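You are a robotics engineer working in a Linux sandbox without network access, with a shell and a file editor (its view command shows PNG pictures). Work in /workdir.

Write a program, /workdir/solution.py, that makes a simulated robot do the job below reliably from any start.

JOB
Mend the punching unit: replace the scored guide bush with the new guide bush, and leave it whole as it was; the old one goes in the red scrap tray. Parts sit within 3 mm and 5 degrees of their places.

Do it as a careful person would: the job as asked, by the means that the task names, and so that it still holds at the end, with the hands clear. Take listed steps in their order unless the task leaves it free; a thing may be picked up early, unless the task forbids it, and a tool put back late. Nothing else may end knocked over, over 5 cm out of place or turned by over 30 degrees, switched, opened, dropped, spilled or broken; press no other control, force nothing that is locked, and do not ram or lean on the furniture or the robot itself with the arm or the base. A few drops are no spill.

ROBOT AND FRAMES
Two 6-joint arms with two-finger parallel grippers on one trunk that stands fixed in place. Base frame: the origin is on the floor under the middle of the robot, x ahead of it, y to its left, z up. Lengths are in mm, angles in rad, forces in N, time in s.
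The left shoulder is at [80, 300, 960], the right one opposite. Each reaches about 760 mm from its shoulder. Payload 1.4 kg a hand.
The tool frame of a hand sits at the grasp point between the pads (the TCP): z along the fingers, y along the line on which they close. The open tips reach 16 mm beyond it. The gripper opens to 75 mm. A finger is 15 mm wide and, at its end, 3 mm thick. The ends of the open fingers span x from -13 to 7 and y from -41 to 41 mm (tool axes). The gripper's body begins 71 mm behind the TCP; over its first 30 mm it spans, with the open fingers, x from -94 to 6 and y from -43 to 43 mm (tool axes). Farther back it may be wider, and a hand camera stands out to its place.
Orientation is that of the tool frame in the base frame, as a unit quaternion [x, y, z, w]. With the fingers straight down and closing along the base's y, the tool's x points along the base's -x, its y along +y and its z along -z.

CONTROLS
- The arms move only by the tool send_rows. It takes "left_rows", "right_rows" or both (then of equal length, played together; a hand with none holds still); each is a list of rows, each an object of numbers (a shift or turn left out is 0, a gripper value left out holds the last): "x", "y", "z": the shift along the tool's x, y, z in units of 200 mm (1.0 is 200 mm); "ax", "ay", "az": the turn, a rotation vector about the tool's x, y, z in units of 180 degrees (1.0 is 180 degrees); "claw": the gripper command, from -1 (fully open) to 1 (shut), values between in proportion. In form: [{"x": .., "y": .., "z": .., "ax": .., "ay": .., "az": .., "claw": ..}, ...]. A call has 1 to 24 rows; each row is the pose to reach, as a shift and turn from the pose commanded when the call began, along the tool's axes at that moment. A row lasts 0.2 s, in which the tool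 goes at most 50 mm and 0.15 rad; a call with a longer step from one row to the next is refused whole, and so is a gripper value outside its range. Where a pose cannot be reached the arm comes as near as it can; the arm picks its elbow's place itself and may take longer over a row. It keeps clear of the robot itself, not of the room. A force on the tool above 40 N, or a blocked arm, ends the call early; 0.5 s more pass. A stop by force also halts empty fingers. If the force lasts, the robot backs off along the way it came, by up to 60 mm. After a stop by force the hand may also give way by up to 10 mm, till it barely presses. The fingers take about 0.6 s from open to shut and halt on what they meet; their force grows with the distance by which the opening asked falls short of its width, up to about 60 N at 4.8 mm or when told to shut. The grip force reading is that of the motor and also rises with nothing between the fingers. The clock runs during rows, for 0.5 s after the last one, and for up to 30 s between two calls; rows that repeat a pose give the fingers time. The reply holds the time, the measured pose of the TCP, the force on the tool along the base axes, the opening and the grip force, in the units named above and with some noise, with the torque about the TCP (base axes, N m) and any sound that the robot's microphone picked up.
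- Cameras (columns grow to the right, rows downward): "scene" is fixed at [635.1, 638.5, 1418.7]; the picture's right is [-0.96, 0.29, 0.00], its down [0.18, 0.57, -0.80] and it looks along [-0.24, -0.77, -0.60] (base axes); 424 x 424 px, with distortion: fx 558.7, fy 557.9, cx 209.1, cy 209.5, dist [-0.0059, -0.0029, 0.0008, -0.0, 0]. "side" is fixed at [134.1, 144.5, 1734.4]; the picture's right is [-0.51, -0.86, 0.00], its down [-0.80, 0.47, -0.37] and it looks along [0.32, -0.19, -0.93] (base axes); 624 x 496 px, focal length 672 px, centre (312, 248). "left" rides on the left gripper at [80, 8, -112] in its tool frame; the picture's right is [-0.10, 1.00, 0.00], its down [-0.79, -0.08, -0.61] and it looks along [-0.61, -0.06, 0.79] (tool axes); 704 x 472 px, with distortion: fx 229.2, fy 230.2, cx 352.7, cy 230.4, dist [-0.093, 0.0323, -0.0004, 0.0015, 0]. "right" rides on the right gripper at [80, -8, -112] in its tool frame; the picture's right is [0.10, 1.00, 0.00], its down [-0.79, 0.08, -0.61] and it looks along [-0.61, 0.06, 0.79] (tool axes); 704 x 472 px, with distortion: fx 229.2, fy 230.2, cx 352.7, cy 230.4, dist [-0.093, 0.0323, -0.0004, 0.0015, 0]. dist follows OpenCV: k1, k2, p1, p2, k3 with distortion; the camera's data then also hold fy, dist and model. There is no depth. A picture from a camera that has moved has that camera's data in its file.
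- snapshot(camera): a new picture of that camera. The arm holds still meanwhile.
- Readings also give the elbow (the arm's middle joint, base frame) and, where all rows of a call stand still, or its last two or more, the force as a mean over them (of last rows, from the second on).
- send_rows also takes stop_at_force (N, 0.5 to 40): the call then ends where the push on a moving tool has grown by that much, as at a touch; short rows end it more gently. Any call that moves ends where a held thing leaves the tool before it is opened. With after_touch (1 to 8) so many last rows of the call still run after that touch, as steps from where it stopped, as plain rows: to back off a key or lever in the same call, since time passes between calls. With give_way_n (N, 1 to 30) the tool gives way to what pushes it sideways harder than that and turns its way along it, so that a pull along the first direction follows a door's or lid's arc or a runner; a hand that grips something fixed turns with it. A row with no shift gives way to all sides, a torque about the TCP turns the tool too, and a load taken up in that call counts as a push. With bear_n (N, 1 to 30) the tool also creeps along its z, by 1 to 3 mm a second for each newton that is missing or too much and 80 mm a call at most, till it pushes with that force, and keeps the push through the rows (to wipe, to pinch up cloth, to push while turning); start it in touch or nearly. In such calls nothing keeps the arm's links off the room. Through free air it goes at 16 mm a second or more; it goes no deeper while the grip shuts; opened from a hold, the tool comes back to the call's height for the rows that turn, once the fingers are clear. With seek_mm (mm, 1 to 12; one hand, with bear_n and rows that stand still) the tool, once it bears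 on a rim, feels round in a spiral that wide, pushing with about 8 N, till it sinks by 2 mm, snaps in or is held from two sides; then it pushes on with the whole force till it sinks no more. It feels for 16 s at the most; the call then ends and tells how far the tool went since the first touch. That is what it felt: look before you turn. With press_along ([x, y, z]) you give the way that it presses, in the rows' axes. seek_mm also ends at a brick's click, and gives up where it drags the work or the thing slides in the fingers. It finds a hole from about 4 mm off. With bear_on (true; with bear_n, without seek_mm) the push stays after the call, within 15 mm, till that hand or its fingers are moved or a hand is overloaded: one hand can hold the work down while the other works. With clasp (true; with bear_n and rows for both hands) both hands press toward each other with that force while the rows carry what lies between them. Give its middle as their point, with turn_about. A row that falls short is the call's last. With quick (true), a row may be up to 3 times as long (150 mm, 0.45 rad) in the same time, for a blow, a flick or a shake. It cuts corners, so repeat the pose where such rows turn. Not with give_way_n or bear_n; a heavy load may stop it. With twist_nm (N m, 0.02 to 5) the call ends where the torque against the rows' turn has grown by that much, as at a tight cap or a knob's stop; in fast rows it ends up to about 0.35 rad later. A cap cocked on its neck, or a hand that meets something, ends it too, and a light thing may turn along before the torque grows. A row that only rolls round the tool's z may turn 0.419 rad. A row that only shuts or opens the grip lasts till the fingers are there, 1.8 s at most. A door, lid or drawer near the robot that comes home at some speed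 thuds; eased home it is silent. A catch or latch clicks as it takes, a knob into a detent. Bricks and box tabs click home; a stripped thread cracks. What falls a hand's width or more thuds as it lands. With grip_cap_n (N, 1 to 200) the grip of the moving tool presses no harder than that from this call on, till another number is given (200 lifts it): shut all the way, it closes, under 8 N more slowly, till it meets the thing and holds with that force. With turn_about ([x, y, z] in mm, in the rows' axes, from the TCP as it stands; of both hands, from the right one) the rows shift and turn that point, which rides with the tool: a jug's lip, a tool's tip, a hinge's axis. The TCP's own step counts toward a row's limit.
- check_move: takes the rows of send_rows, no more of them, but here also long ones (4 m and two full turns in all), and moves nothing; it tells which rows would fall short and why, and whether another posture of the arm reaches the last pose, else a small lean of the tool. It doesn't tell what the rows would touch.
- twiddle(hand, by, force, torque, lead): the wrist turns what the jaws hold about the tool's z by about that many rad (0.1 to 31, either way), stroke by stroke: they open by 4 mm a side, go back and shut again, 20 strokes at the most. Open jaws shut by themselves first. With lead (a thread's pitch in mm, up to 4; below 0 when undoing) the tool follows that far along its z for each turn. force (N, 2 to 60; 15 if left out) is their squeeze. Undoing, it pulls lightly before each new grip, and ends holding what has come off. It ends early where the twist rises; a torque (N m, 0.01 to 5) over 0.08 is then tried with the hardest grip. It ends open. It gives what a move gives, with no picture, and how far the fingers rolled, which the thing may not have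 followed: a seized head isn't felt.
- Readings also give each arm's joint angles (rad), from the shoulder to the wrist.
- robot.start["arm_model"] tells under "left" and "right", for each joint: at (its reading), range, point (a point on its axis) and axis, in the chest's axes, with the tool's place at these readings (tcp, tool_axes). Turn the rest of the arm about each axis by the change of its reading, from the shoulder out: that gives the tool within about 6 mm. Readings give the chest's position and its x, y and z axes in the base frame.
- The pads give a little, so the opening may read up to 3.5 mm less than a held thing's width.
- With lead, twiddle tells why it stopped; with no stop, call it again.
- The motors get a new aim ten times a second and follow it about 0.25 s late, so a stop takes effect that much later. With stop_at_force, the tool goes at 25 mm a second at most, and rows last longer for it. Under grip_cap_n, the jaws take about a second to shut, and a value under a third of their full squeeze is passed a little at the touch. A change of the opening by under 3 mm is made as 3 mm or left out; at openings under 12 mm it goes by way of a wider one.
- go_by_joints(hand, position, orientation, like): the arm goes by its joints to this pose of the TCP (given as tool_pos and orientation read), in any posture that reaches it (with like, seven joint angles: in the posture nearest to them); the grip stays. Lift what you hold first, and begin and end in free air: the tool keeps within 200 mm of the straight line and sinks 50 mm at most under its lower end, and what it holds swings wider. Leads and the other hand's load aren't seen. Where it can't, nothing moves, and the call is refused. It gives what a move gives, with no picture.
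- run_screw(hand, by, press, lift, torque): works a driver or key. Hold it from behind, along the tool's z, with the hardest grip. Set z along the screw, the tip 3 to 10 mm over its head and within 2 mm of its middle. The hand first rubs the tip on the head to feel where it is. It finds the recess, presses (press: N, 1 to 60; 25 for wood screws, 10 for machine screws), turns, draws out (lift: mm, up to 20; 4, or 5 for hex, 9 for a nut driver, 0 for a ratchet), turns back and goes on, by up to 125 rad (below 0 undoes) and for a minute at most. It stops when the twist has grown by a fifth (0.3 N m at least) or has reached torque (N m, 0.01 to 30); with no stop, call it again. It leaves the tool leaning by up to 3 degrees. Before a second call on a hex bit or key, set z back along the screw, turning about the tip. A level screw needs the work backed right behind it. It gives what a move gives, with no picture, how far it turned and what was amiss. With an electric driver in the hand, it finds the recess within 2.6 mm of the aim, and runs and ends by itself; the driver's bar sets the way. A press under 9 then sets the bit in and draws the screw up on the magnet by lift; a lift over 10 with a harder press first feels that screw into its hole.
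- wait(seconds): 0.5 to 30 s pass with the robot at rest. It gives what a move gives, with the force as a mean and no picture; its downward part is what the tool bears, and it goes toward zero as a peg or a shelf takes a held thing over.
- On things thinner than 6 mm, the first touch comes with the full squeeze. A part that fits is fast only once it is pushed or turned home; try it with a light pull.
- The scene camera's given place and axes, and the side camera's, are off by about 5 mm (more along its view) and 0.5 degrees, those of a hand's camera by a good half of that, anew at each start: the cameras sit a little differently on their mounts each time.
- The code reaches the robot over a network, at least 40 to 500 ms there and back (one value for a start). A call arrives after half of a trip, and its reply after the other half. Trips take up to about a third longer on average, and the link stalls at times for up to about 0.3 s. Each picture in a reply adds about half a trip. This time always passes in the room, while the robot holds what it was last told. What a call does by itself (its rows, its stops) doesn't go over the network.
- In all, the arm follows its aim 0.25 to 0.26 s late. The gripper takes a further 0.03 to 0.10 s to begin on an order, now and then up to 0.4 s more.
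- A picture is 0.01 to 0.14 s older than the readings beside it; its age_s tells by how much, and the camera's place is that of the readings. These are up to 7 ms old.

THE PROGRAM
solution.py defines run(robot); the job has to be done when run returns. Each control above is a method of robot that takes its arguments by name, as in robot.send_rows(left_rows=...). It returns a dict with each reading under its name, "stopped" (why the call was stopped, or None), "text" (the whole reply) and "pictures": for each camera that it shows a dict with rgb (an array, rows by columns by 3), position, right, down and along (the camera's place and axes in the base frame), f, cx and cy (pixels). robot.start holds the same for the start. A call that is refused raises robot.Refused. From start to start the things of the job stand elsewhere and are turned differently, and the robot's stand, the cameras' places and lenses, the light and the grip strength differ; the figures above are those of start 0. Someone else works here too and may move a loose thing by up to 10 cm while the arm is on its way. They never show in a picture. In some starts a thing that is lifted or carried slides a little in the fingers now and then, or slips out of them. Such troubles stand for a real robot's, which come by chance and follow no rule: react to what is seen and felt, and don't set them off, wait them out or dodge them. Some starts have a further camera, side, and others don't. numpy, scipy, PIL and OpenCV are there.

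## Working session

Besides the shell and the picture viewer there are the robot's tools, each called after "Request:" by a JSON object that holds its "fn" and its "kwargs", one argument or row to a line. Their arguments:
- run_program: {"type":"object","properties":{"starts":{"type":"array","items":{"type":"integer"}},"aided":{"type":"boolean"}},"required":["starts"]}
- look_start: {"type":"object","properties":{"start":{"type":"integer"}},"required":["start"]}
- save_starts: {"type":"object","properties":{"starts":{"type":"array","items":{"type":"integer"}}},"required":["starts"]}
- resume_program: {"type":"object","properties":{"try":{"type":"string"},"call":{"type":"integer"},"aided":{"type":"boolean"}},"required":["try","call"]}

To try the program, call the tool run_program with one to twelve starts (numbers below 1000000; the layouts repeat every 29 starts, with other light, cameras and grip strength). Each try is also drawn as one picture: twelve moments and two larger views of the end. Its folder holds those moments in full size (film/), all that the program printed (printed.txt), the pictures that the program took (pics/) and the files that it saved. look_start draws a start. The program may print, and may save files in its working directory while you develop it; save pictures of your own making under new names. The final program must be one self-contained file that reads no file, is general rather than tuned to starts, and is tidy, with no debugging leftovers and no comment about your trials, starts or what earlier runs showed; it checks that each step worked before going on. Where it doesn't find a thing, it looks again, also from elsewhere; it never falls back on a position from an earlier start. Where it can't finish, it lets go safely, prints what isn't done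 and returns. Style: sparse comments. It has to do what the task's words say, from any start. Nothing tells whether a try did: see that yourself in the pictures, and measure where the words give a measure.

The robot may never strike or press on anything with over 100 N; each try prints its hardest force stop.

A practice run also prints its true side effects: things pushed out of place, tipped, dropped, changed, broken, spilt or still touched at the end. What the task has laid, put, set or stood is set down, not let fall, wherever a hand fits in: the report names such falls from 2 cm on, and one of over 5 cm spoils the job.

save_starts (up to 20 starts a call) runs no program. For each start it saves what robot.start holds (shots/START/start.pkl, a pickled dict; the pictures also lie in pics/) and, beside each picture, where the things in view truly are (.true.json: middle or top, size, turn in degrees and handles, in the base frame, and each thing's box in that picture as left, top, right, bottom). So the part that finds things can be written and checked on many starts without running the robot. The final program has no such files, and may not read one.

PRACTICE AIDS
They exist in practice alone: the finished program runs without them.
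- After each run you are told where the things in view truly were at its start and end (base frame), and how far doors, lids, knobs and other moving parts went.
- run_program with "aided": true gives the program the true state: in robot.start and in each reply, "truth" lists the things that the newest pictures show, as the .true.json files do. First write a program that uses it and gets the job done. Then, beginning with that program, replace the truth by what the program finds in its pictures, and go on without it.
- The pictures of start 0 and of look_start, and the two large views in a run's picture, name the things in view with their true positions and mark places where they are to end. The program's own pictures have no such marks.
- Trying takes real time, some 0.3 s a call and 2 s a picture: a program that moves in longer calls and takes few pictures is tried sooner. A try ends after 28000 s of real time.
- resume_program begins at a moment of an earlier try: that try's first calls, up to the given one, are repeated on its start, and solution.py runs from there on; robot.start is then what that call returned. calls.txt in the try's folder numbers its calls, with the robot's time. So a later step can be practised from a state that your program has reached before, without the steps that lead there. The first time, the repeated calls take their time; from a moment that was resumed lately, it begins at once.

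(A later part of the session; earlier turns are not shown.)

View /tmp/v.png

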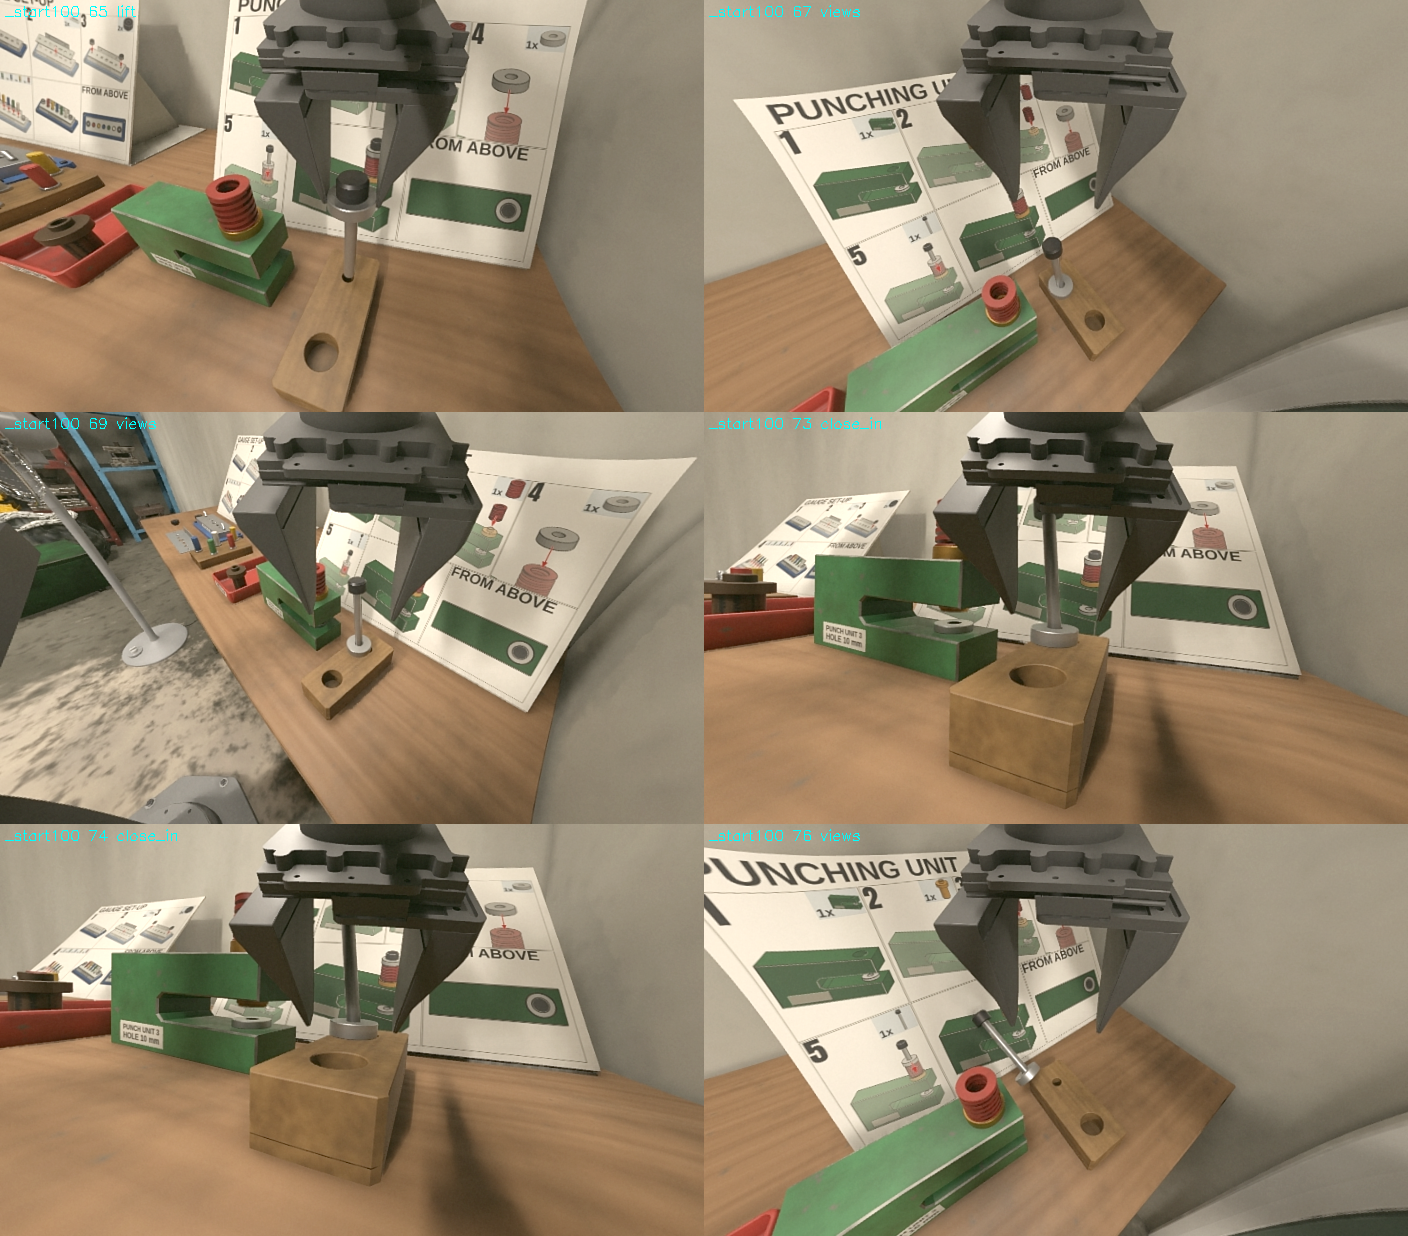

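```bash
cd /workdir; ls dev; wc -l dev/p*.py
```

```text
an1.py
an10.py
an11.py
an12.py
an13.py
an14.py
an15.py
an16.py
an17.py
an2.py
an3.py
an4.py
an5.py
an6.py
an7.py
an8.py
an9.py
base.py
build.py
cal.py
e1.py
e2.py
e3.py
e4.py
e5.py
ed.py
em.py
full.py
h0.py
h1.py
kin.py
lag.py
lay.py
lib.py
mkr.py
off.py
old
ov.py
ovl.py
p1_core.py
p2_shapes.py
p3_hand.py
p4_job.py
pc.py
pc0.py
peck.py
pics.py
rubs.py
s1.py
sf.py
sfd.py
sfv.py
sheet.py
sheet2.py
show.py
slides.py
state136.pkl
sum.py
t_punch.txt
tape.py
tr.py
tw.py
unp.py
unp2.py
v1.py
v2.py
v3.py
vis0.py
x1.py
x2.py
x3.py
x4.py
x5.py
xd.py
xp.py
xq.py
xr.py
xt.py
  290 dev/p1_core.py
  377 dev/p2_shapes.py
  337 dev/p3_hand.py
  756 dev/p4_job.py
   13 dev/pc.py
   10 dev/pc0.py
   10 dev/peck.py
    6 dev/pics.py
 1799 total
```

```bash
cd /workdir; cat dev/p4_job.py
```

```text
SEAT, SPIGOT, BORE, MOUTH = vec(0, 0, 44), vec(0, 0, 92), vec(0, 0, 46), vec(0, 0, 99)
# Places to put a part aside: on the frame, or on the bench before it.
SITES = [vec(0, y, TOP) for y in (105, 118, 80, 55)] + [vec(-80, y, 0) for y in (60, 0, 120)]
CLEARING = vec(-56, -15, 0)
OUTLOOKS = [vec(x, y, 0) for x, y in ((0, 0), (30, -150), (0, 150), (110, 50), (-80, -60), (0, -230), (0, 300))]
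AREAS = [vec(x, y, 0) for x, y in ((-40, 50), (-20, -150), (-20, 230), (90, 50))]
# Where the pads meet the waist of a part that lies.
PAD = vec(-1, 0, 7)
WRIST = np.array([45 * R[0] + vec(x, 0, z) for x, z in ((-40, -166), (0, -240)) for R in yaws(45)])
# With the fingers pitched up farther than this, the camera looks over the frame.
STEEP = rad(62)
COMPASS = np.column_stack([R[0] for R in yaws(15)])


def grip_pose(shape, base, heading, pitch):
    R = lean(heading, pitch)
    x = 1 + 4 * np.sin(pitch)
    return base + Z * (shape.level + (7 - x) * np.sin(pitch)) - R @ vec(x, 0, 16), R


def in_unit(part):
    return part.upright() and norm(part.p[:2]) < 3


def is_aside(part):
    return part.upright() and norm(part.p[:2]) > 45


def is_home(part):
    return norm(part.p - part.home) < 0.1


def before_nose(p):
    """Whether p is on the bench so near the frame's nose that the fingers can't get round a collar there."""
    return p[2] < 5 and abs(p[0]) < HALF + 20 and NOSE - 45 < p[1] < NOSE


class Finder:
    """Keeps track of where everything is."""

    def __init__(self, robot):
        self.frame, self.block, self.tray = Thing("frame", FRAME), Thing("tool block", BLOCK), Thing("scrap tray", TRAY)
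        self.old, self.new = Thing("scored bush", OLD_BUSH, SEAT, DARK), Thing("new bush", NEW_BUSH, SEAT, YELLOW)
        self.spring, self.punch = Thing("spring", SPRING, SPIGOT, RED), Thing("punch", PUNCH, BORE, DARK + GREY)
        # The collar has a place of its own only while it is off the punch.
        self.collar = Thing("collar", RING, SPIGOT + SPRING.high * Z, GREY)
        self.things = [self.frame, self.block, self.tray, self.old, self.new, self.spring, self.punch, self.collar]
        self.frame.p, self.old.p, self.spring.p, self.punch.p = np.zeros(3), SEAT, SPIGOT, BORE
        self.hands = [Hand(robot, side, self.things) for side in ("left", "right")]
        # After a failure, grips are chosen with more caution and varied by chance.
        self.hand, self.failures, self.chance = None, 0, np.random.default_rng(0)
        robot.job = self  #D

    def others(self, part):
        return [thing for thing in self.things if thing is not part and thing.p is not None]

    def ground(self, P, part, margin=0):
        """The height of whatever lies under each point, the part itself left out."""
        return np.max([(thing.aside(P) < margin) * (TRAY_FLOOR if thing is self.tray else thing.top())
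                       for thing in self.others(part)], 0)

    def find_unit(self):
        for pitch, swing in ((25, 0), (40, 0), (25, 25), (25, -25), (10, 0)):
            sightings = []
            for hand in [self.hand] if self.hand else self.hands:
                hand.stand_by(rad(swing), rad(pitch))
            for hand in [self.hand] if self.hand else self.hands:
                pic = hand.snapshot()
                hand.place(pic, np.zeros(10))
                hand.note(pic, 'lookout')  #D
                fit = seek_unit(pic, lambda P: behind_hand(pic.eye, (P - pic.tcp) @ pic.axes, hand.gap))
                if fit:
                    middle = pic.on_level(pic.project(fit.p + fit.R @ (60 * Z)), BENCH + 60)[0]
                    sightings.append((fit.count * fit.share, bearing(fit.R[:, 0]), *middle[:2], BENCH))
            if sightings:
                place = vec(*max(sightings)[1:])
                self.hand = self.hand or min(self.hands, key=lambda hand: norm(hand.shoulder - place[1:]))
                self.hand.settle(place)
                return
        raise Trouble("the punching unit was not found")

    def view(self, target, short=140, height=290, swing=0):
        hand = self.hand
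        heading = hand.heading(target) + rad(swing)
        short = min(short, norm(hand.outward(target)) - 200)
        hand.travel(target * (1, 1, 0) + turn(heading) @ vec(-short, 0, height), lean(heading, rad(15)))
        return hand.look()

    def look(self):
        """A look; if the frame should be in sight and isn't, it is sought from higher up and then all over the bench."""
        hand = self.hand
        pic = hand.look()
        if not pic.placed and self.frame.aside(pic.tcp) < 25 and pitch_of(pic.axes) < STEEP:
            pose = hand.planned()
            if not self.view(np.zeros(3)).placed:
                self.find_unit()
                self.view(np.zeros(3))
            hand.travel(*pose)
            pic = hand.look()
        return pic

    def spot(self, thing, pic, reach=15, centre=None):
        fit = seek(pic, thing, thing.p if centre is None else centre, reach, self.hand.hider(pic, thing))
        if fit:
            thing.R, thing.p = fit.R, fit.p
        return fit is not None

    def find(self, *things):
        """Looks from one place after another until all these things are seen standing on the bench."""
        targets, missing = [thing.p for thing in things if thing.p is not None], list(things)
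        for target in targets + OUTLOOKS:
            with suppress(Missed):
                pic = self.view(target)
                if pic.placed:
                    missing = [thing for thing in missing if not self.spot(thing, pic, 320, vec(0, 120 if thing is self.tray else -40, 0))]
            if not missing:
                return
        raise Trouble("not found: " + ", ".join(thing.name for thing in missing))

    def sees(self, part, pic):
        """Whether the part is about where it was, as far as the picture can tell."""
        hand, hidden = self.hand, self.hand.hider(pic, part)
        if in_unit(part):
            return pic.placed
        if pic.placed:
            return self.spot(part, pic, 15 if part.p[2] < 1 else 6) or hidden(part.hull()).mean() > 0.6
        # With the frame out of sight, the part's size tells how high the hand is.
        fit = seek(pic, part, part.p, 15, hidden, 5)
        if fit:
            pic.log['notes'].append(('height', round(fit.share, 2), fit.p - part.p))  #D
            hand.state[2] -= 0.7 * (fit.p[2] - part.p[2]) * (abs(fit.p[2] - part.p[2]) > 2.5)
            hand.place(pic, hand.state)
        return self.spot(part, pic)

    def head_lift(self, pic):
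        """How far the punch's head stands above its collar."""
        punch = self.punch
        return slid(pic, HEAD, punch.R, punch.p + 90 * punch.R[:, 2], (-2, 22))

    def check(self, part):
        """Makes sure that the part has stayed as it was left."""
        pic = self.hand.look()
        if in_unit(part):
            there = abs(self.head_lift(pic) if part is self.punch else slid(pic, part.shape, I3, part.p, (-8, 20), self.hand.hider(pic, part))) < 2.5
        else:
            there = self.spot(part, pic, 6)
        if not there:
            raise Astray(f"the {part.name} has not stayed in its place")

    def views(self, target, part):
        for swing, short in ((0, 40), (-55, 40), (55, 40), (25, 110), (-25, 110), (-85, 70), (85, 70)):
            with suppress(Missed):
                pic = self.view(target, short, 190, swing)
                if pic.placed:
                    yield pic, self.hand.hider(pic, part)

    def search(self, part, shape):
        """(R, p, views) for a part that fell or was moved, however it lies. Each area is looked at from three sides."""
        holes, most, place = part.home + np.arange(0, 56, 2)[:, None] * Z, 1.18, None
        for target in [part.waist() * (1, 1, 0)] + AREAS:
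            views = list(islice(self.views(target, part), 3)) if most < 1.4 else []
            if views:
                merit, R, p = seek_fallen(views, shape, part.hue, target, lambda P: self.ground(P, part, -2), holes)
                if part is self.punch and seek_collar(views, R, p)[2]:
                    merit += 0.2
                if merit > most:
                    most, place = merit, (R, p, views)
        if place is None:
            raise Trouble(f"the {part.name} was not found again")
        return place

    def recover(self, part):
        if part is self.punch:
            self.recover_punch()
            LOG.append(('found', part.name, part.p - (85 - 5) * Z * (part.shape.waist == 5), part.R[:, 2], part.shape.waist))  #D
            return
        R, p, views = self.search(part, part.whole)
        if part is self.spring:
            # Its ends look alike; what topples points away from where it stood.
            away = unit((p + 17 * R[:, 2] - part.waist()) * (1, 1, 0))
            if R[:, 2] @ (part.R[:, 2] + away / 2 + 2 * abs(R[2, 2]) * Z) < 0:
                R, p = R @ rot(X * np.pi), p + SPRING.high * R[:, 2]
        if R[2, 2] > 0.99:
            pic, R, level = views[-1][0], I3, self.ground(p, part, -2)
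            if norm(p - part.home) < 3:
                p = part.home
            elif norm(p[:2]) > 10 and abs(p[2] - level) < 9:
                p = pic.on_level(pic.project(p), level)[0]
        part.R, part.p = R, p
        LOG.append(('found', part.name, p, R[:, 2], part.shape.waist))  #D

    def recover_punch(self):
        punch, collar = self.punch, self.collar
        last, collar.p = punch.p if collar.p is None else collar.p, None
        R, p, views = self.search(punch, BARE_PUNCH)
        punch.R, punch.p, offset = seek_collar(views, R, p)
        level = self.ground(punch.p, punch, -2)
        seat = punch.p + (level - punch.p[2]) * punch.R[:, 2]
        punch.shape = punch.whole = BARE_PUNCH if offset is None or punch.upright() and before_nose(seat) else PUNCH
        if not punch.upright():
            punch.shape = BARE_PUNCH if offset is None else punch_shape(offset)
            if punch.waist()[2] < punch.shape.radius + 8:
                pic, waist = views[-1][0], punch.waist()
                punch.p = punch.p + pic.on_level(pic.project(waist), punch.shape.radius)[0] - waist
        elif punch.whole is PUNCH and norm(punch.p - BORE) < 4:
            punch.R, punch.p = I3, BORE
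        elif punch.whole is PUNCH:
            punch.shape, punch.R, punch.p = COLLAR if level > punch.p[2] + 15 else FLAT_COLLAR, I3, vec(*seat[:2], level)
        if offset is None:
            tip, punch.p, collar.p = punch.p, None, last
            self.recover(collar)
            punch.p = tip
        elif punch.whole is BARE_PUNCH:
            collar.p = seat * (1, 1, 0)


class Grip:
    """A way to take a part: across its axis at a distance from its foot, or else by its two ends."""

    def __init__(self, part, heading, pitch, at=None, width=None):
        self.part, self.heading, self.pitch = part, heading, pitch
        self.at, self.width = at or part.shape.waist, width or 2 * part.shape.radius
        self.by_ends = width == part.shape.high
        self.opening = self.width + (22 if part.upright() else 16)

    def pose(self):
        part = self.part
        if part.upright():
            return grip_pose(part.shape, part.base(), self.heading, self.pitch)
        way = np.cross(part.R[:, 2], Z) if self.by_ends else part.R[:, 2]
        R = lean(bearing(way * (way @ turn(self.heading)[:, 0])), self.pitch)
        return part.p + self.at * part.R[:, 2] - R @ PAD, R


class Handler(Finder):
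    """Grips, carries and sets down the parts."""

    def overhang(self, P):
        """How far the points stand out beyond the arm and the things on the bench, where there may be a wall."""
        free = [(thing.hull() @ COMPASS).max(0) + (65 if thing.home is None else 15) for thing in self.others(None)]
        free.append(100 - self.hand.outward(np.zeros(3)) @ COMPASS)
        return max(0, ((P @ COMPASS).max(0) - np.max(free, 0)).max())

    def strain(self, part, p, R, lift, opening):
        """The cost of a pose for the open hand: little room round it, or no reach there or higher up."""
        if not (self.hand.reaches(p, R) and self.hand.reaches(p + lift * Z, R)):
            return 1000
        P = hand_points(opening) @ R.T + p
        low = P[:, 2].min()
        room = min([15, low + 10] + [thing.gap_to(P).min() for thing in self.others(part) if thing.top() > low + 1])
        blind = unit(vec(0, 40, 50) - p - R @ self.hand.cam_t) @ R @ self.hand.cam_R[:, 2] < 0.5
        caution = 0.03 * self.overhang(np.vstack([P, WRIST @ R.T + p])) ** 2 + 15 * blind + self.chance.uniform(0, 12)
        return 0.3 * (15 - room) ** 2 + 20 * max(0, 1 - room) + self.failures * caution

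    def unseen(self, part, P, p, R):
        """The share of the part's points that other things hide from the hand in this pose."""
        return np.any([thing.hides(p + R @ self.hand.cam_t + 10 * Z, P) for thing in self.others(part)], 0).mean()

    def best_way(self, part, shape, base, lift, pitch):
        """(cost, heading) for holding the part upright at base."""
        ways = []
        for swing in range(-60, 61, 15):
            heading = self.hand.heading(base) + rad(swing)
            p, R = grip_pose(shape, base, heading, pitch)
            edges = shape.rims[::6, :3] + base
            hidden = self.unseen(part, edges[edges[:, 2] > p[2] - 45], p, R)
            ways.append((self.strain(part, p, R, lift, 2 * shape.radius + 22) + 0.15 * abs(swing) + 25 * hidden, heading))
        return min(ways)

    def free_sites(self, part, radius):
        return [site for site in SITES if self.ground(site, part, radius + 4) < site[2] + 1]

    def free_site(self, part):
        return (self.free_sites(part, part.shape.radius) + SITES)[0]

    def close_in(self, grip):
        """Brings the open fingers down round the part, by sight. A miss that repeats is allowed for."""
        hand, part, axes = self.hand, grip.part, turn(grip.heading)
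        miss, drift, held_up, trim = Z, np.zeros(3), 0, hand.trim
        for k in range(5):
            R = grip.pose()[1]
            if miss[2] > 0 or norm(miss[:2] / (2.2, 2.8)) > 1:
                hand.move(grip.pose()[0] + drift + 14 * Z, R)
                if not self.sees(part, hand.look()):
                    raise Astray(f"the {part.name} is not where it was")
                hand.move(grip.pose()[0] + drift + 9 * Z, R)
            hand.descend(grip.pose()[0] + drift, R)
            pic = hand.look()
            self.sees(part, pic)
            miss = (grip.pose()[0] - pic.tcp) @ axes
            LOG.append(('miss', part.name, k, miss))  #D
            if miss[2] < -4.5:
                held_up, hand.trim = held_up + 1, trim
            if held_up > 1 or norm(miss / ((2.4, 3, 2.2) if part.upright() else (3, 4, 4))) < 1:
                break
            if k:
                drift = np.clip(drift + 0.7 * axes @ miss, (-5, -5, 0), (5, 5, 0))
        if norm(miss / ((3.5, 4, 3) if part.upright() else (6, 6, 9))) > 1:
            raise Missed(f"the fingers did not get round the {part.name}")
< truncated lines 302-444 >
...threaded, with the camera under the hand and above the tip.
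                suits = way > 0 and end < STEEP if part is self.punch and not tilt else way or tilt == part.whole.lying
                if suits and first < 1000 and -1.1 < end < 1.6 and abs(swing - swung) < 2.6:
                    towards = round(np.degrees(bearing(part.R[:, 2]) + heading - grip.heading) / 15) * 15 % 360
                    cost += prospect(tuple(site), towards) if tilt > 1 and part is not self.old else 8 * abs(swing)
                    plans.append((first + cost + 12 * end ** 2 + 5 * abs(swing - swung), grip, site, tilt, lean(heading, end)))
        best = 900, None
        for cost, grip, site, tilt, R in sorted(plans, key=lambda plan: plan[0]):
            if cost < best[0]:
                at = part.whole.waist - part.shape.waist + grip.at
                p = site + Z * ((at * Z - part.whole.hull) @ rot(Y * tilt)[2]).max() - R @ PAD
                cost += self.strain(part, p, R, 105 if part is self.punch and not tilt else 30, grip.opening)
                best = (cost, (grip, site, R)) if cost < best[0] else best
        if best[1] is None:
            raise Trouble(f"the {part.name} lies where it can't be gripped")
        grip, site, R = best[1]
        LOG.append(('turn', part.name, round(best[0]), grip.at, grip.width, round(np.degrees(grip.heading - hand.heading(part.p))), round(np.degrees(grip.pitch)), site, round(np.degrees(bearing(np.cross(R[:, 1], Z)) - hand.heading(site))), round(np.degrees(np.arctan2(-R[2, 0], -R[2, 2])))))  #D
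        self.grasp(grip)
        return site, R

    def lay(self, site, R):
        """Sets the held part down over the site with the tool turned to R, and sees how it has come to rest."""
        hand, part = self.hand, self.hand.held

        def pose():
            hull = (part.shape.hull @ part.in_R.T + part.in_p) @ R.T
            return site - vec(*hull.mean(0)[:2], hull[:, 2].min()), R

        if pitch_of(R) > STEEP:
            with suppress(Missed):
                hand.travel(pose()[0] - 45 * turn(heading_of(R)) @ X, lean(heading_of(R), STEEP - 0.1))
                hand.look()
        hand.travel(*pose())
        self.watch()
        hand.move(pose()[0] + 12 * Z, R)
        hand.look()
        self.set_down(*pose())
        hand.rise(part.shape.high)
        self.recover(part)


class Job(Handler):
    def __init__(self, robot):
        super().__init__(robot)
        self.steps = {"take out the punch and its collar": (self.punch, self.park_punch, self.is_parked),
                      "take off the spring": (self.spring, self.park_spring, is_aside),
                      "put the scored bush in the scrap tray": (self.old, self.scrap_old, self.is_scrapped),
                      "fit the new bush": (self.new, self.fit_new, is_home),
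                      "put back the spring": (self.spring, self.refit_spring, is_home),
                      "put back the punch and its collar": (self.punch, self.refit_punch, is_home)}

    def is_parked(self, punch):
        safe = punch.shape is COLLAR or punch.whole is PUNCH and not punch.upright()
        return safe and self.frame.aside(punch.waist()) > 30

    def is_scrapped(self, part):
        return self.tray.aside(part.waist()) < -8 and part.waist()[2] < 55

    def rub(self, mouth, heading, depth, firming):
        """Slides the part lightly to and fro on the rim, along the jaws' line where the grip is stiff, until it is in by depth."""
        hand, axes = self.hand, turn(heading)
        self.carry(mouth + 6 * Z, heading)
        self.watch()
        for height in (4, 2, 0):
            self.carry(mouth + height * Z, heading, 0.5 if height else 0)
        hand.bear(*hand.carry_pose(mouth, heading), -1.8 * Z, 2)
        strokes, outward = {1: 1.5, -1: 1.5}, 0.0
        for k in range(44):
            out, _, z = (hand.foot() - mouth) @ axes
            LOG.append(('rub', k, (hand.foot() - mouth) @ axes))  #D
            if z < -depth or abs(out) > 7:
                break
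            way, sunk = (-1) ** k, max(0, -z - depth + 2.2)
            lane = 0 if sunk else -(1.2 + k / 12) * np.sin(0.4 * k)
            outward = 0.7 * outward if sunk else np.clip(outward + 0.1 * (lane - out), -1.2, 1.2)
            force = axes @ vec(outward + 0.12 * lane, way * strokes[way], -1.8 - 0.8 * sunk - min(firming * k, 4))
            hand.bear(*hand.carry_pose(mouth + z * Z, heading), force)
            swing = way * (hand.foot() - mouth) @ axes[:, 1]
            strokes[way] = np.clip(strokes[way] + np.clip(0.16 * (4 - swing), -1, 0.5), 0.5, 3.5)
        return z < 1.8 - depth

    def wring(self, height, angle, pace, force, most):
        """Twists the part to and fro in the seat under a growing pull or push until its foot is at this height."""
        hand, way = self.hand, np.sign(force)
        heading, force, heights = heading_of(hand.planned()[1]), abs(force), []
        for k in range(80):
            z = hand.foot()[2]
            LOG.append(('wring', k, hand.foot(), force))  #D
            heights.append(way * z)
            if way * (z - height) > 0 or k > 30 and heights[-1] < heights[-16] + 1:
                break
            hand.bear(*hand.carry_pose(z * Z, heading + rad(angle) * (-1) ** k), way * force * Z, 6)
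            force = np.clip(force + np.clip(0.6 * (pace - way * (hand.foot()[2] - z)), -4, 1.5), 3, most)
            if k % 4 == 3:
                hand.look()
        return way * (z - height) > 0

    def insert(self, part, mouth, depth, firming):
        hand = self.hand
        self.pick(part, part.home, 50, 18)
        heading = self.way_to(part.home, 50)
        entered = in_unit(part) and part.p[2] < mouth[2] - depth
        # A steep grip gets one try; then the part is put aside, where it can be gripped better.
        for out in (0, -2, 2, -1) if hand.upright_pitch() < rad(31) else (0,):
            if not entered:
                hand.relax()
                self.lift()
                self.bring(mouth, heading)
                entered = self.rub(mouth + turn(heading) @ X * out, heading, depth, firming)
        if not entered:
            hand.relax()
            self.lift()
            self.put_aside(self.free_site(part))
            raise Missed(f"the {part.name} would not go in")
        home = self.wring(part.home[2] + 1.5, 8, 3, -4, 24)
        hand.bear(*hand.carry_pose(part.home, heading), -14 * Z)
        self.release()
        part.R, part.p = I3, part.home
        if not home:
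            raise Astray(f"the {part.name} would not go home")

    def thread(self, mouth, heading, holder=None):
        """Dips the hanging punch at one spot after another until its tip enters the hole."""
        hand, punch = self.hand, self.punch
        for k in range(4 if holder else 14):
            spot = mouth + turn(2.4 * k) @ X * 0.6 * np.sqrt(k)
            self.carry(spot + 8 * Z, heading, 0.25)
            self.carry(spot + 6 * Z, heading)
            pic = self.watch() if holder else hand.look()
            if holder and self.spot(holder, pic, 4):
                shift = (holder.p - mouth) * (1, 1, 0)
                spot, mouth = spot + shift, mouth + shift
            for height in (4, 2, 0, -2, -7):
                self.carry(spot + height * Z, heading, 0.5 if height > 0 else 0)
            if punch.whole is BARE_PUNCH:
                if hand.foot()[2] < mouth[2] - 4:
                    return True
            elif self.tip_depth(mouth) > 1.8:
                self.carry(vec(*punch.p[:2], mouth[2] - 15), heading, 0)
                if self.tip_depth(mouth) > 6:
                    return True
            self.carry(spot + 12 * Z, heading, 0.25)
        return False

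    def tip_depth(self, mouth):
        lift = self.head_lift(self.hand.look())
        return mouth[2] - self.punch.p[2] - lift

    def lower_collar(self, base, heading):
        hand = self.hand
        for z in np.linspace(hand.foot()[2], base[2] + 8, 4)[1:]:
            self.carry(vec(*base[:2], z), heading, 0.3)
        hand.look()
        self.stand(base, heading)

    def park_punch(self):
        punch, block = self.punch, self.block
        self.pick(punch, block.p - 50 * Z, 105, 20)
        self.lift()
        for _ in range(5):
            heading = self.way_to(block.p - 50 * Z, 105)
            if self.thread(self.bring(BLOCK.high * Z, heading, block), heading, block):
                self.lower_collar(block.p - 50 * Z, heading)
                punch.shape, punch.p = COLLAR, block.p + BLOCK.high * Z
                return
        raise Trouble("the punch would not go into the tool block")

    def park_spring(self):
        self.park(self.spring, self.free_site(self.spring))

    def scrap_old(self):
        hand, old, tray = self.hand, self.old, self.tray
        inward = tray.R.T @ turn(hand.heading(tray.p)) @ -X
        spot = tray.R @ np.clip(60 * inward, (-30, -18, 0), (30, 18, 0)) + TRAY_FLOOR * Z
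        self.pick(old, tray.p + spot, 60, 14)
        if in_unit(old) and not self.wring(TOP + 2, 19, 1.5, 5, 14):
            self.release()
            raise Astray("the scored bush would not come out")
        hand.relax()
        self.lift()
        heading = self.way_to(tray.p + spot, 5)
        self.stand(self.bring(spot, heading, tray), heading)

    def fit_new(self):
        self.insert(self.new, TOP * Z, 7, 0)

    def refit_spring(self):
        self.insert(self.spring, MOUTH, 4, 0.2)

    def refit_punch(self):
        self.pick(self.punch, BORE, 105, 20)
        self.lift()
        hand, heading, top = self.hand, self.way_to(BORE, 105), self.spring.top()
        for _ in range(4):
            self.bring(top * Z, heading)
            self.watch()
            hand.descend(*hand.carry_pose((top + 2) * Z, heading))
            self.carry(MOUTH + 14 * Z, heading)
            if self.thread(MOUTH, heading):
                self.lower_collar(BORE, heading)
                self.punch.p = BORE
                return
            self.lift()
        raise Trouble("the punch would not go into the bush")

    def rejoin(self):
        """Puts the bare punch's tip in the collar, and draws the collar with it to where the fingers can get at it."""
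        hand, punch, collar, new = self.hand, self.punch, self.collar, self.new
        route = [collar.p]
        if before_nose(collar.p):
            route += [vec(-50, collar.p[1], 0), CLEARING]
            if not hand.held and new.upright() and norm(new.p - CLEARING + 20 * X) < 65:
                self.park(new, max(self.free_sites(new, 18), key=lambda site: site[1] - site[2]))
        apart = norm(punch.p - collar.p) > 8
        self.pick(punch, collar.p, 90, 20)
        heading = heading_of(hand.planned()[1])
        if apart:
            self.lift()
            heading = self.way_to(collar.p, 90)
            if not any(self.thread(self.bring(RING.high * Z, heading, collar), heading, collar) for _ in range(4)):
                raise Trouble("the punch would not go into its collar")
        route[0], collar.p = hand.foot() * (1, 1, 0), None
        for a, b in zip(route, route[1:]):
            for spot in np.linspace(a, b, int(norm(b - a) / 20) + 2):
                self.carry(spot + 3 * Z, heading)
                hand.look()
        self.stand(route[-1], heading)
        punch.shape, punch.whole = FLAT_COLLAR, PUNCH

    def raise_fallen(self, part):
        """Stands up a part that lies, or else lays it down where that can be done. The scored bush may lie in the tray."""
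        shape = part.whole
        ends = [(site, shape.lying, 200) for site in self.free_sites(part, shape.high * 0.8) if site[2] == 0]
        if part is self.old:
            self.find(self.tray)
            ends = [(self.tray.p + TRAY_FLOOR * Z, tilt, cost) for tilt, cost in ((0, 0), (shape.lying, 0), (2, 60))]
        elif part is self.punch:
            ends.append((BORE if shape is PUNCH else self.collar.p, 0, 0))
        else:
            ends += [(site, rad(tilt), 2 * tilt) for site in self.free_sites(part, shape.radius) for tilt in (0, 8)]
        site, R = self.pick_fallen(part, ends)
        if part is self.punch and site is ends[-1][0]:
            self.hand.travel(*self.hand.carry_pose(part.p * (1, 1, 0), heading_of(R)))
            self.watch()
        else:
            self.lay(site, R)

    def see_to(self, part, step, done):
        """Repeats a step, and finds and picks up the part if it went astray, until it is seen where it belongs."""
        for attempt in range(12):
            self.failures = min(attempt, 3)
            upright = part.R[2, 2] > 0.8 if self.hand.held else part.upright()
            try:
                if upright and part.whole is BARE_PUNCH:
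                    self.rejoin()
                elif upright:
                    step()
                    self.check(part)
                elif self.hand.held:
                    self.lay(vec(*part.waist()[:2], self.ground(part.waist(), part, -2)), self.hand.planned()[1])
                else:
                    self.raise_fallen(part)
            except (Missed, Astray) as failure:
                LOG.append(('astray', str(failure)))  #D
                if isinstance(failure, Astray):
                    self.recover(part)
            if done(part) and not self.hand.held:
                return
        raise Trouble(f"the {part.name} could not be put in its place")

    def let_go(self):
        """Sets down what is still held and takes the hand clear."""
        hand = self.hand
        with suppress(Trouble):
            if hand and hand.held:
                hand.relax()
                self.lift()
                part, hole = hand.held, self.block.p + self.block.R @ X * WIDE_HOLE
                self.put_aside(hole + Z * (-50 if part.whole is PUNCH else 6) if part is self.punch else self.free_site(part))
        with suppress(Trouble):
            if hand:
                hand.held = None
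                hand.jaws(min(hand.gap + 20, 75))
                hand.rise(60)

    def work(self):
        self.find_unit()
        self.find(self.new, self.block, self.tray)
        for name, (part, step, done) in list(self.steps.items()):
            try:
                self.see_to(part, step, done)
                del self.steps[name]
            except Trouble as trouble:
                # The unit can still be mended if the scored bush is lost once it is out.
                if part is not self.old or in_unit(part):
                    raise
                print("Trouble:", trouble)
                self.let_go()
        self.view(np.zeros(3))


def run(robot):
    robot = Tape(robot)  #D
    job = Job(robot)
    try:
        job.work()
    except (Trouble, robot.Refused) as trouble:
        print("Trouble:", trouble)
        job.let_go()
    finally:  #D
        pickle.dump(LOG, open('log.pkl', 'wb')); robot.save()  #D
    if job.steps:
        print("Not done:", "; ".join(job.steps))
```

```bash
cd /workdir; sed -n 296,450p dev/p4_job.py
```

```text
            if held_up > 1 or norm(miss / ((2.4, 3, 2.2) if part.upright() else (3, 4, 4))) < 1:
                break
            if k:
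                drift = np.clip(drift + 0.7 * axes @ miss, (-5, -5, 0), (5, 5, 0))
        if norm(miss / ((3.5, 4, 3) if part.upright() else (6, 6, 9))) > 1:
            raise Missed(f"the fingers did not get round the {part.name}")

    def grasp(self, grip):
        hand, part, planned = self.hand, grip.part, grip.part.p
        hand.travel(*grip.pose(), grip.opening)
        if not self.sees(part, self.look()):
            raise Astray(f"the {part.name} is not where it was")
        if norm(part.p - planned) > 12:
            raise Missed(f"the {part.name} has moved")
        self.close_in(grip)
        hand.jaws(0)
        if abs(hand.gap + 1 - grip.width) > 2.5:
            hand.jaws(grip.opening)
            raise Astray(f"the {part.name} could not be gripped")
        # The jaws centre the part and square it up.
        pic = hand.look()
        middle, axis = (part.p + grip.at * part.R[:, 2] - pic.tcp) @ pic.axes * (1, 0, 1), part.R[:, 2] @ pic.axes
        part.in_R = rot(-X * np.pi / 2 * np.sign(axis[1]) if grip.by_ends else Y * np.arctan2(axis[0], axis[2]))
        part.in_p = middle - (part.whole.waist - part.shape.waist + grip.at) * part.in_R[:, 2]
        part.shape, part.width, hand.held = part.whole, hand.gap, part
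        hand.place(pic, hand.state)

    def pick(self, part, goal, lift, liked):
        """Grips a standing part with a lean that also suits the goal."""
        if self.hand.held:
            return
        plans = []
        # Only a steep grip keeps the gripper clear of a punch that stands full height in its collar.
        for pitch in rad((45, 48) if part.shape is FLAT_COLLAR else np.arange(10, 46, 4)):
            cost, heading = self.best_way(part, part.shape, part.base(), lift, pitch)
            cost += self.best_way(part, part.whole, goal, lift if goal[2] > 10 or part is self.punch else 5, pitch)[0]
            plans.append((cost + 0.4 * abs(np.degrees(pitch) - liked), heading, pitch))
        LOG.append(('plan', part.name, min(plans)))  #D
        self.grasp(Grip(part, *min(plans)[1:]))

    def way_to(self, base, lift):
        part = self.hand.held
        return self.best_way(part, part.shape, base, lift, self.hand.upright_pitch())[1]

    def watch(self):
        """A look that also finds how the held part sits in the fingers."""
        hand, part = self.hand, self.hand.held
        pic = self.look() if hand.foot()[2] > self.ground(hand.foot(), part) + 15 else hand.look()
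        hidden = hand.hider(pic, part)
        fit = fit_pose(pic, part.shape.outline, part.R, part.p, spread((2, 2, 0.1), (0.5, 0.5, 0.01)), None, hidden)
        pic.log['notes'].append(('held', round(fit.share, 2), fit.count, (fit.p - part.p).round(1), np.degrees(fit.x[3:]).round(1)))  #D
        fit.R = part.R
        if fit.share < 0.66 or norm(fit.p - part.p) > 2.4:
            other = seek_slid(pic, part, hidden)
            pic.log['notes'].append(('slid', round(other.share, 2), other.count, (other.p - part.p).round(1), np.degrees(rotvec(other.R @ part.R.T)).round(1)))  #D
            fit = other if other.share > fit.share - 0.02 else fit
        if fit.share > 0.6:
            part.in_R, part.in_p = pic.axes.T @ fit.R, pic.axes.T @ (fit.p - pic.tcp)
            hand.place(pic, hand.state)
        return pic

    def carry(self, base, heading, gain=0.5):
        hand = self.hand
        R = hand.eased(*hand.carry_pose(base, heading))
        hand.move(base - R @ hand.held.in_p, R, gain=gain)

    def lift(self):
        """Draws the held part straight up until it is clear of what it stood in."""
        hand = self.hand
        base, heading = hand.foot(), heading_of(hand.planned()[1])
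        height = max(self.ground(base, hand.held, 8) + 17, base[2] + 5)
        for z in np.linspace(base[2], height, int((height - base[2]) / 30) + 2)[1:]:
            self.carry(vec(*base[:2], z), heading)
        self.watch()

    def bring(self, base, heading, holder=None):
        """Carries the part to 12 mm above base, which is given from the holder's place if there is one."""
        hand = self.hand
        for _ in range(3):
            hand.travel(*hand.carry_pose(base + (holder.p if holder else 0), heading))
            pic = self.watch()
            if holder and not self.spot(holder, pic):
                (self.recover if holder is self.collar else self.find)(holder)
                continue
            goal = base + (holder.p if holder else 0)
            self.carry(goal + 16 * Z, heading)
            self.carry(goal + 12 * Z, heading)
            return goal
        raise Trouble(f"the {holder.name} was lost from sight")

    def set_down(self, p, R):
        """Lowers the hand to about this pose, until the part bears on what is under it, and lets go."""
        hand = self.hand
        hand.move(p + 4 * Z, R)
        for _ in range(8):
            z = hand.pose()[0][2]
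            hand.bear(vec(*p[:2], z), R, -2.2 * Z, 3)
            if hand.pose()[0][2] > z - 0.8 and z < p[2] + 3:
                break
        self.release()

    def stand(self, base, heading):
        part = self.hand.held
        self.set_down(*self.hand.carry_pose(base, heading))
        part.R, part.p = I3, vec(*part.p[:2], base[2])

    def release(self):
        hand, part = self.hand, self.hand.held
        hand.look()
        hand.relax()
        hand.held = None
        hand.jaws(min(part.width + 23, 75))

    def put_aside(self, site):
        heading = self.way_to(site, 40)
        self.stand(self.bring(site, heading), heading)

    def park(self, part, site):
        self.pick(part, site, 35, 20)
        self.lift()
        self.put_aside(site)

    def fallen_grips(self, part):
        """Yields the grips on a part that lies or leans, each with a cost and the way (1, -1 or 0) that its axis runs."""
        shape, axis = part.shape, part.R[:, 2]
        for way, pitch in product((1, -1), rad(np.arange(-45, 64, 6))):
            heading, cost = bearing(way * axis), 40 * (pitch - 0.25) ** 2
            yield Grip(part, heading, pitch), cost, way
            if part.home is SEAT and lean(heading, pitch)[:, 2] @ axis > 0.2:
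                yield Grip(part, heading, pitch, 10, 24), cost + 20, way
            if part is not self.punch and abs(axis[2]) < 0.25:
                yield Grip(part, heading + np.pi / 2, pitch, shape.high / 2, shape.high), cost + 30, 0

    def prospect(self, part, site, towards):
        """What it would cost to stand the part up if it lay at the site with this bearing in degrees."""
        grips = ((0, -27), (0, -9), (180, 51))[:1 if part is self.punch else 3]
        turns = [lean(rad(towards + back), rad(pitch)) for back, pitch in grips]
        return min([300] + [self.strain(part, site + part.shape.radius * Z - R @ PAD, R, 30, 52) for R in turns])

    def pick_fallen(self, part, ends):
        """Grips a fallen part so that the hand can put it at one of the ends (site, tilt, cost); gives that site and the tool's axes."""
        hand, plans = self.hand, []
        prospect = cache(lambda site, towards: self.prospect(part, vec(*site), towards))
        for grip, first, way in self.fallen_grips(part):
            first += self.strain(part, *grip.pose(), 30, grip.opening) + 60 * self.unseen(part, part.hull(), *grip.pose())
            swung = (grip.heading - hand.heading(part.p) + np.pi) % (2 * np.pi) - np.pi
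            for (site, tilt, cost), swing in product(ends, rad(np.arange(-105, 106, 15))):
                end, heading = grip.pitch + way * (np.arccos(part.R[2, 2]) - tilt), hand.heading(site) + swing
                # A hanging punch can only be seen, and so be threaded, with the camera under the hand and above the tip.
                suits = way > 0 and end < STEEP if part is self.punch and not tilt else way or tilt == part.whole.lying
                if suits and first < 1000 and -1.1 < end < 1.6 and abs(swing - swung) < 2.6:
                    towards = round(np.degrees(bearing(part.R[:, 2]) + heading - grip.heading) / 15) * 15 % 360
                    cost += prospect(tuple(site), towards) if tilt > 1 and part is not self.old else 8 * abs(swing)
                    plans.append((first + cost + 12 * end ** 2 + 5 * abs(swing - swung), grip, site, tilt, lean(heading, end)))
        best = 900, None
```

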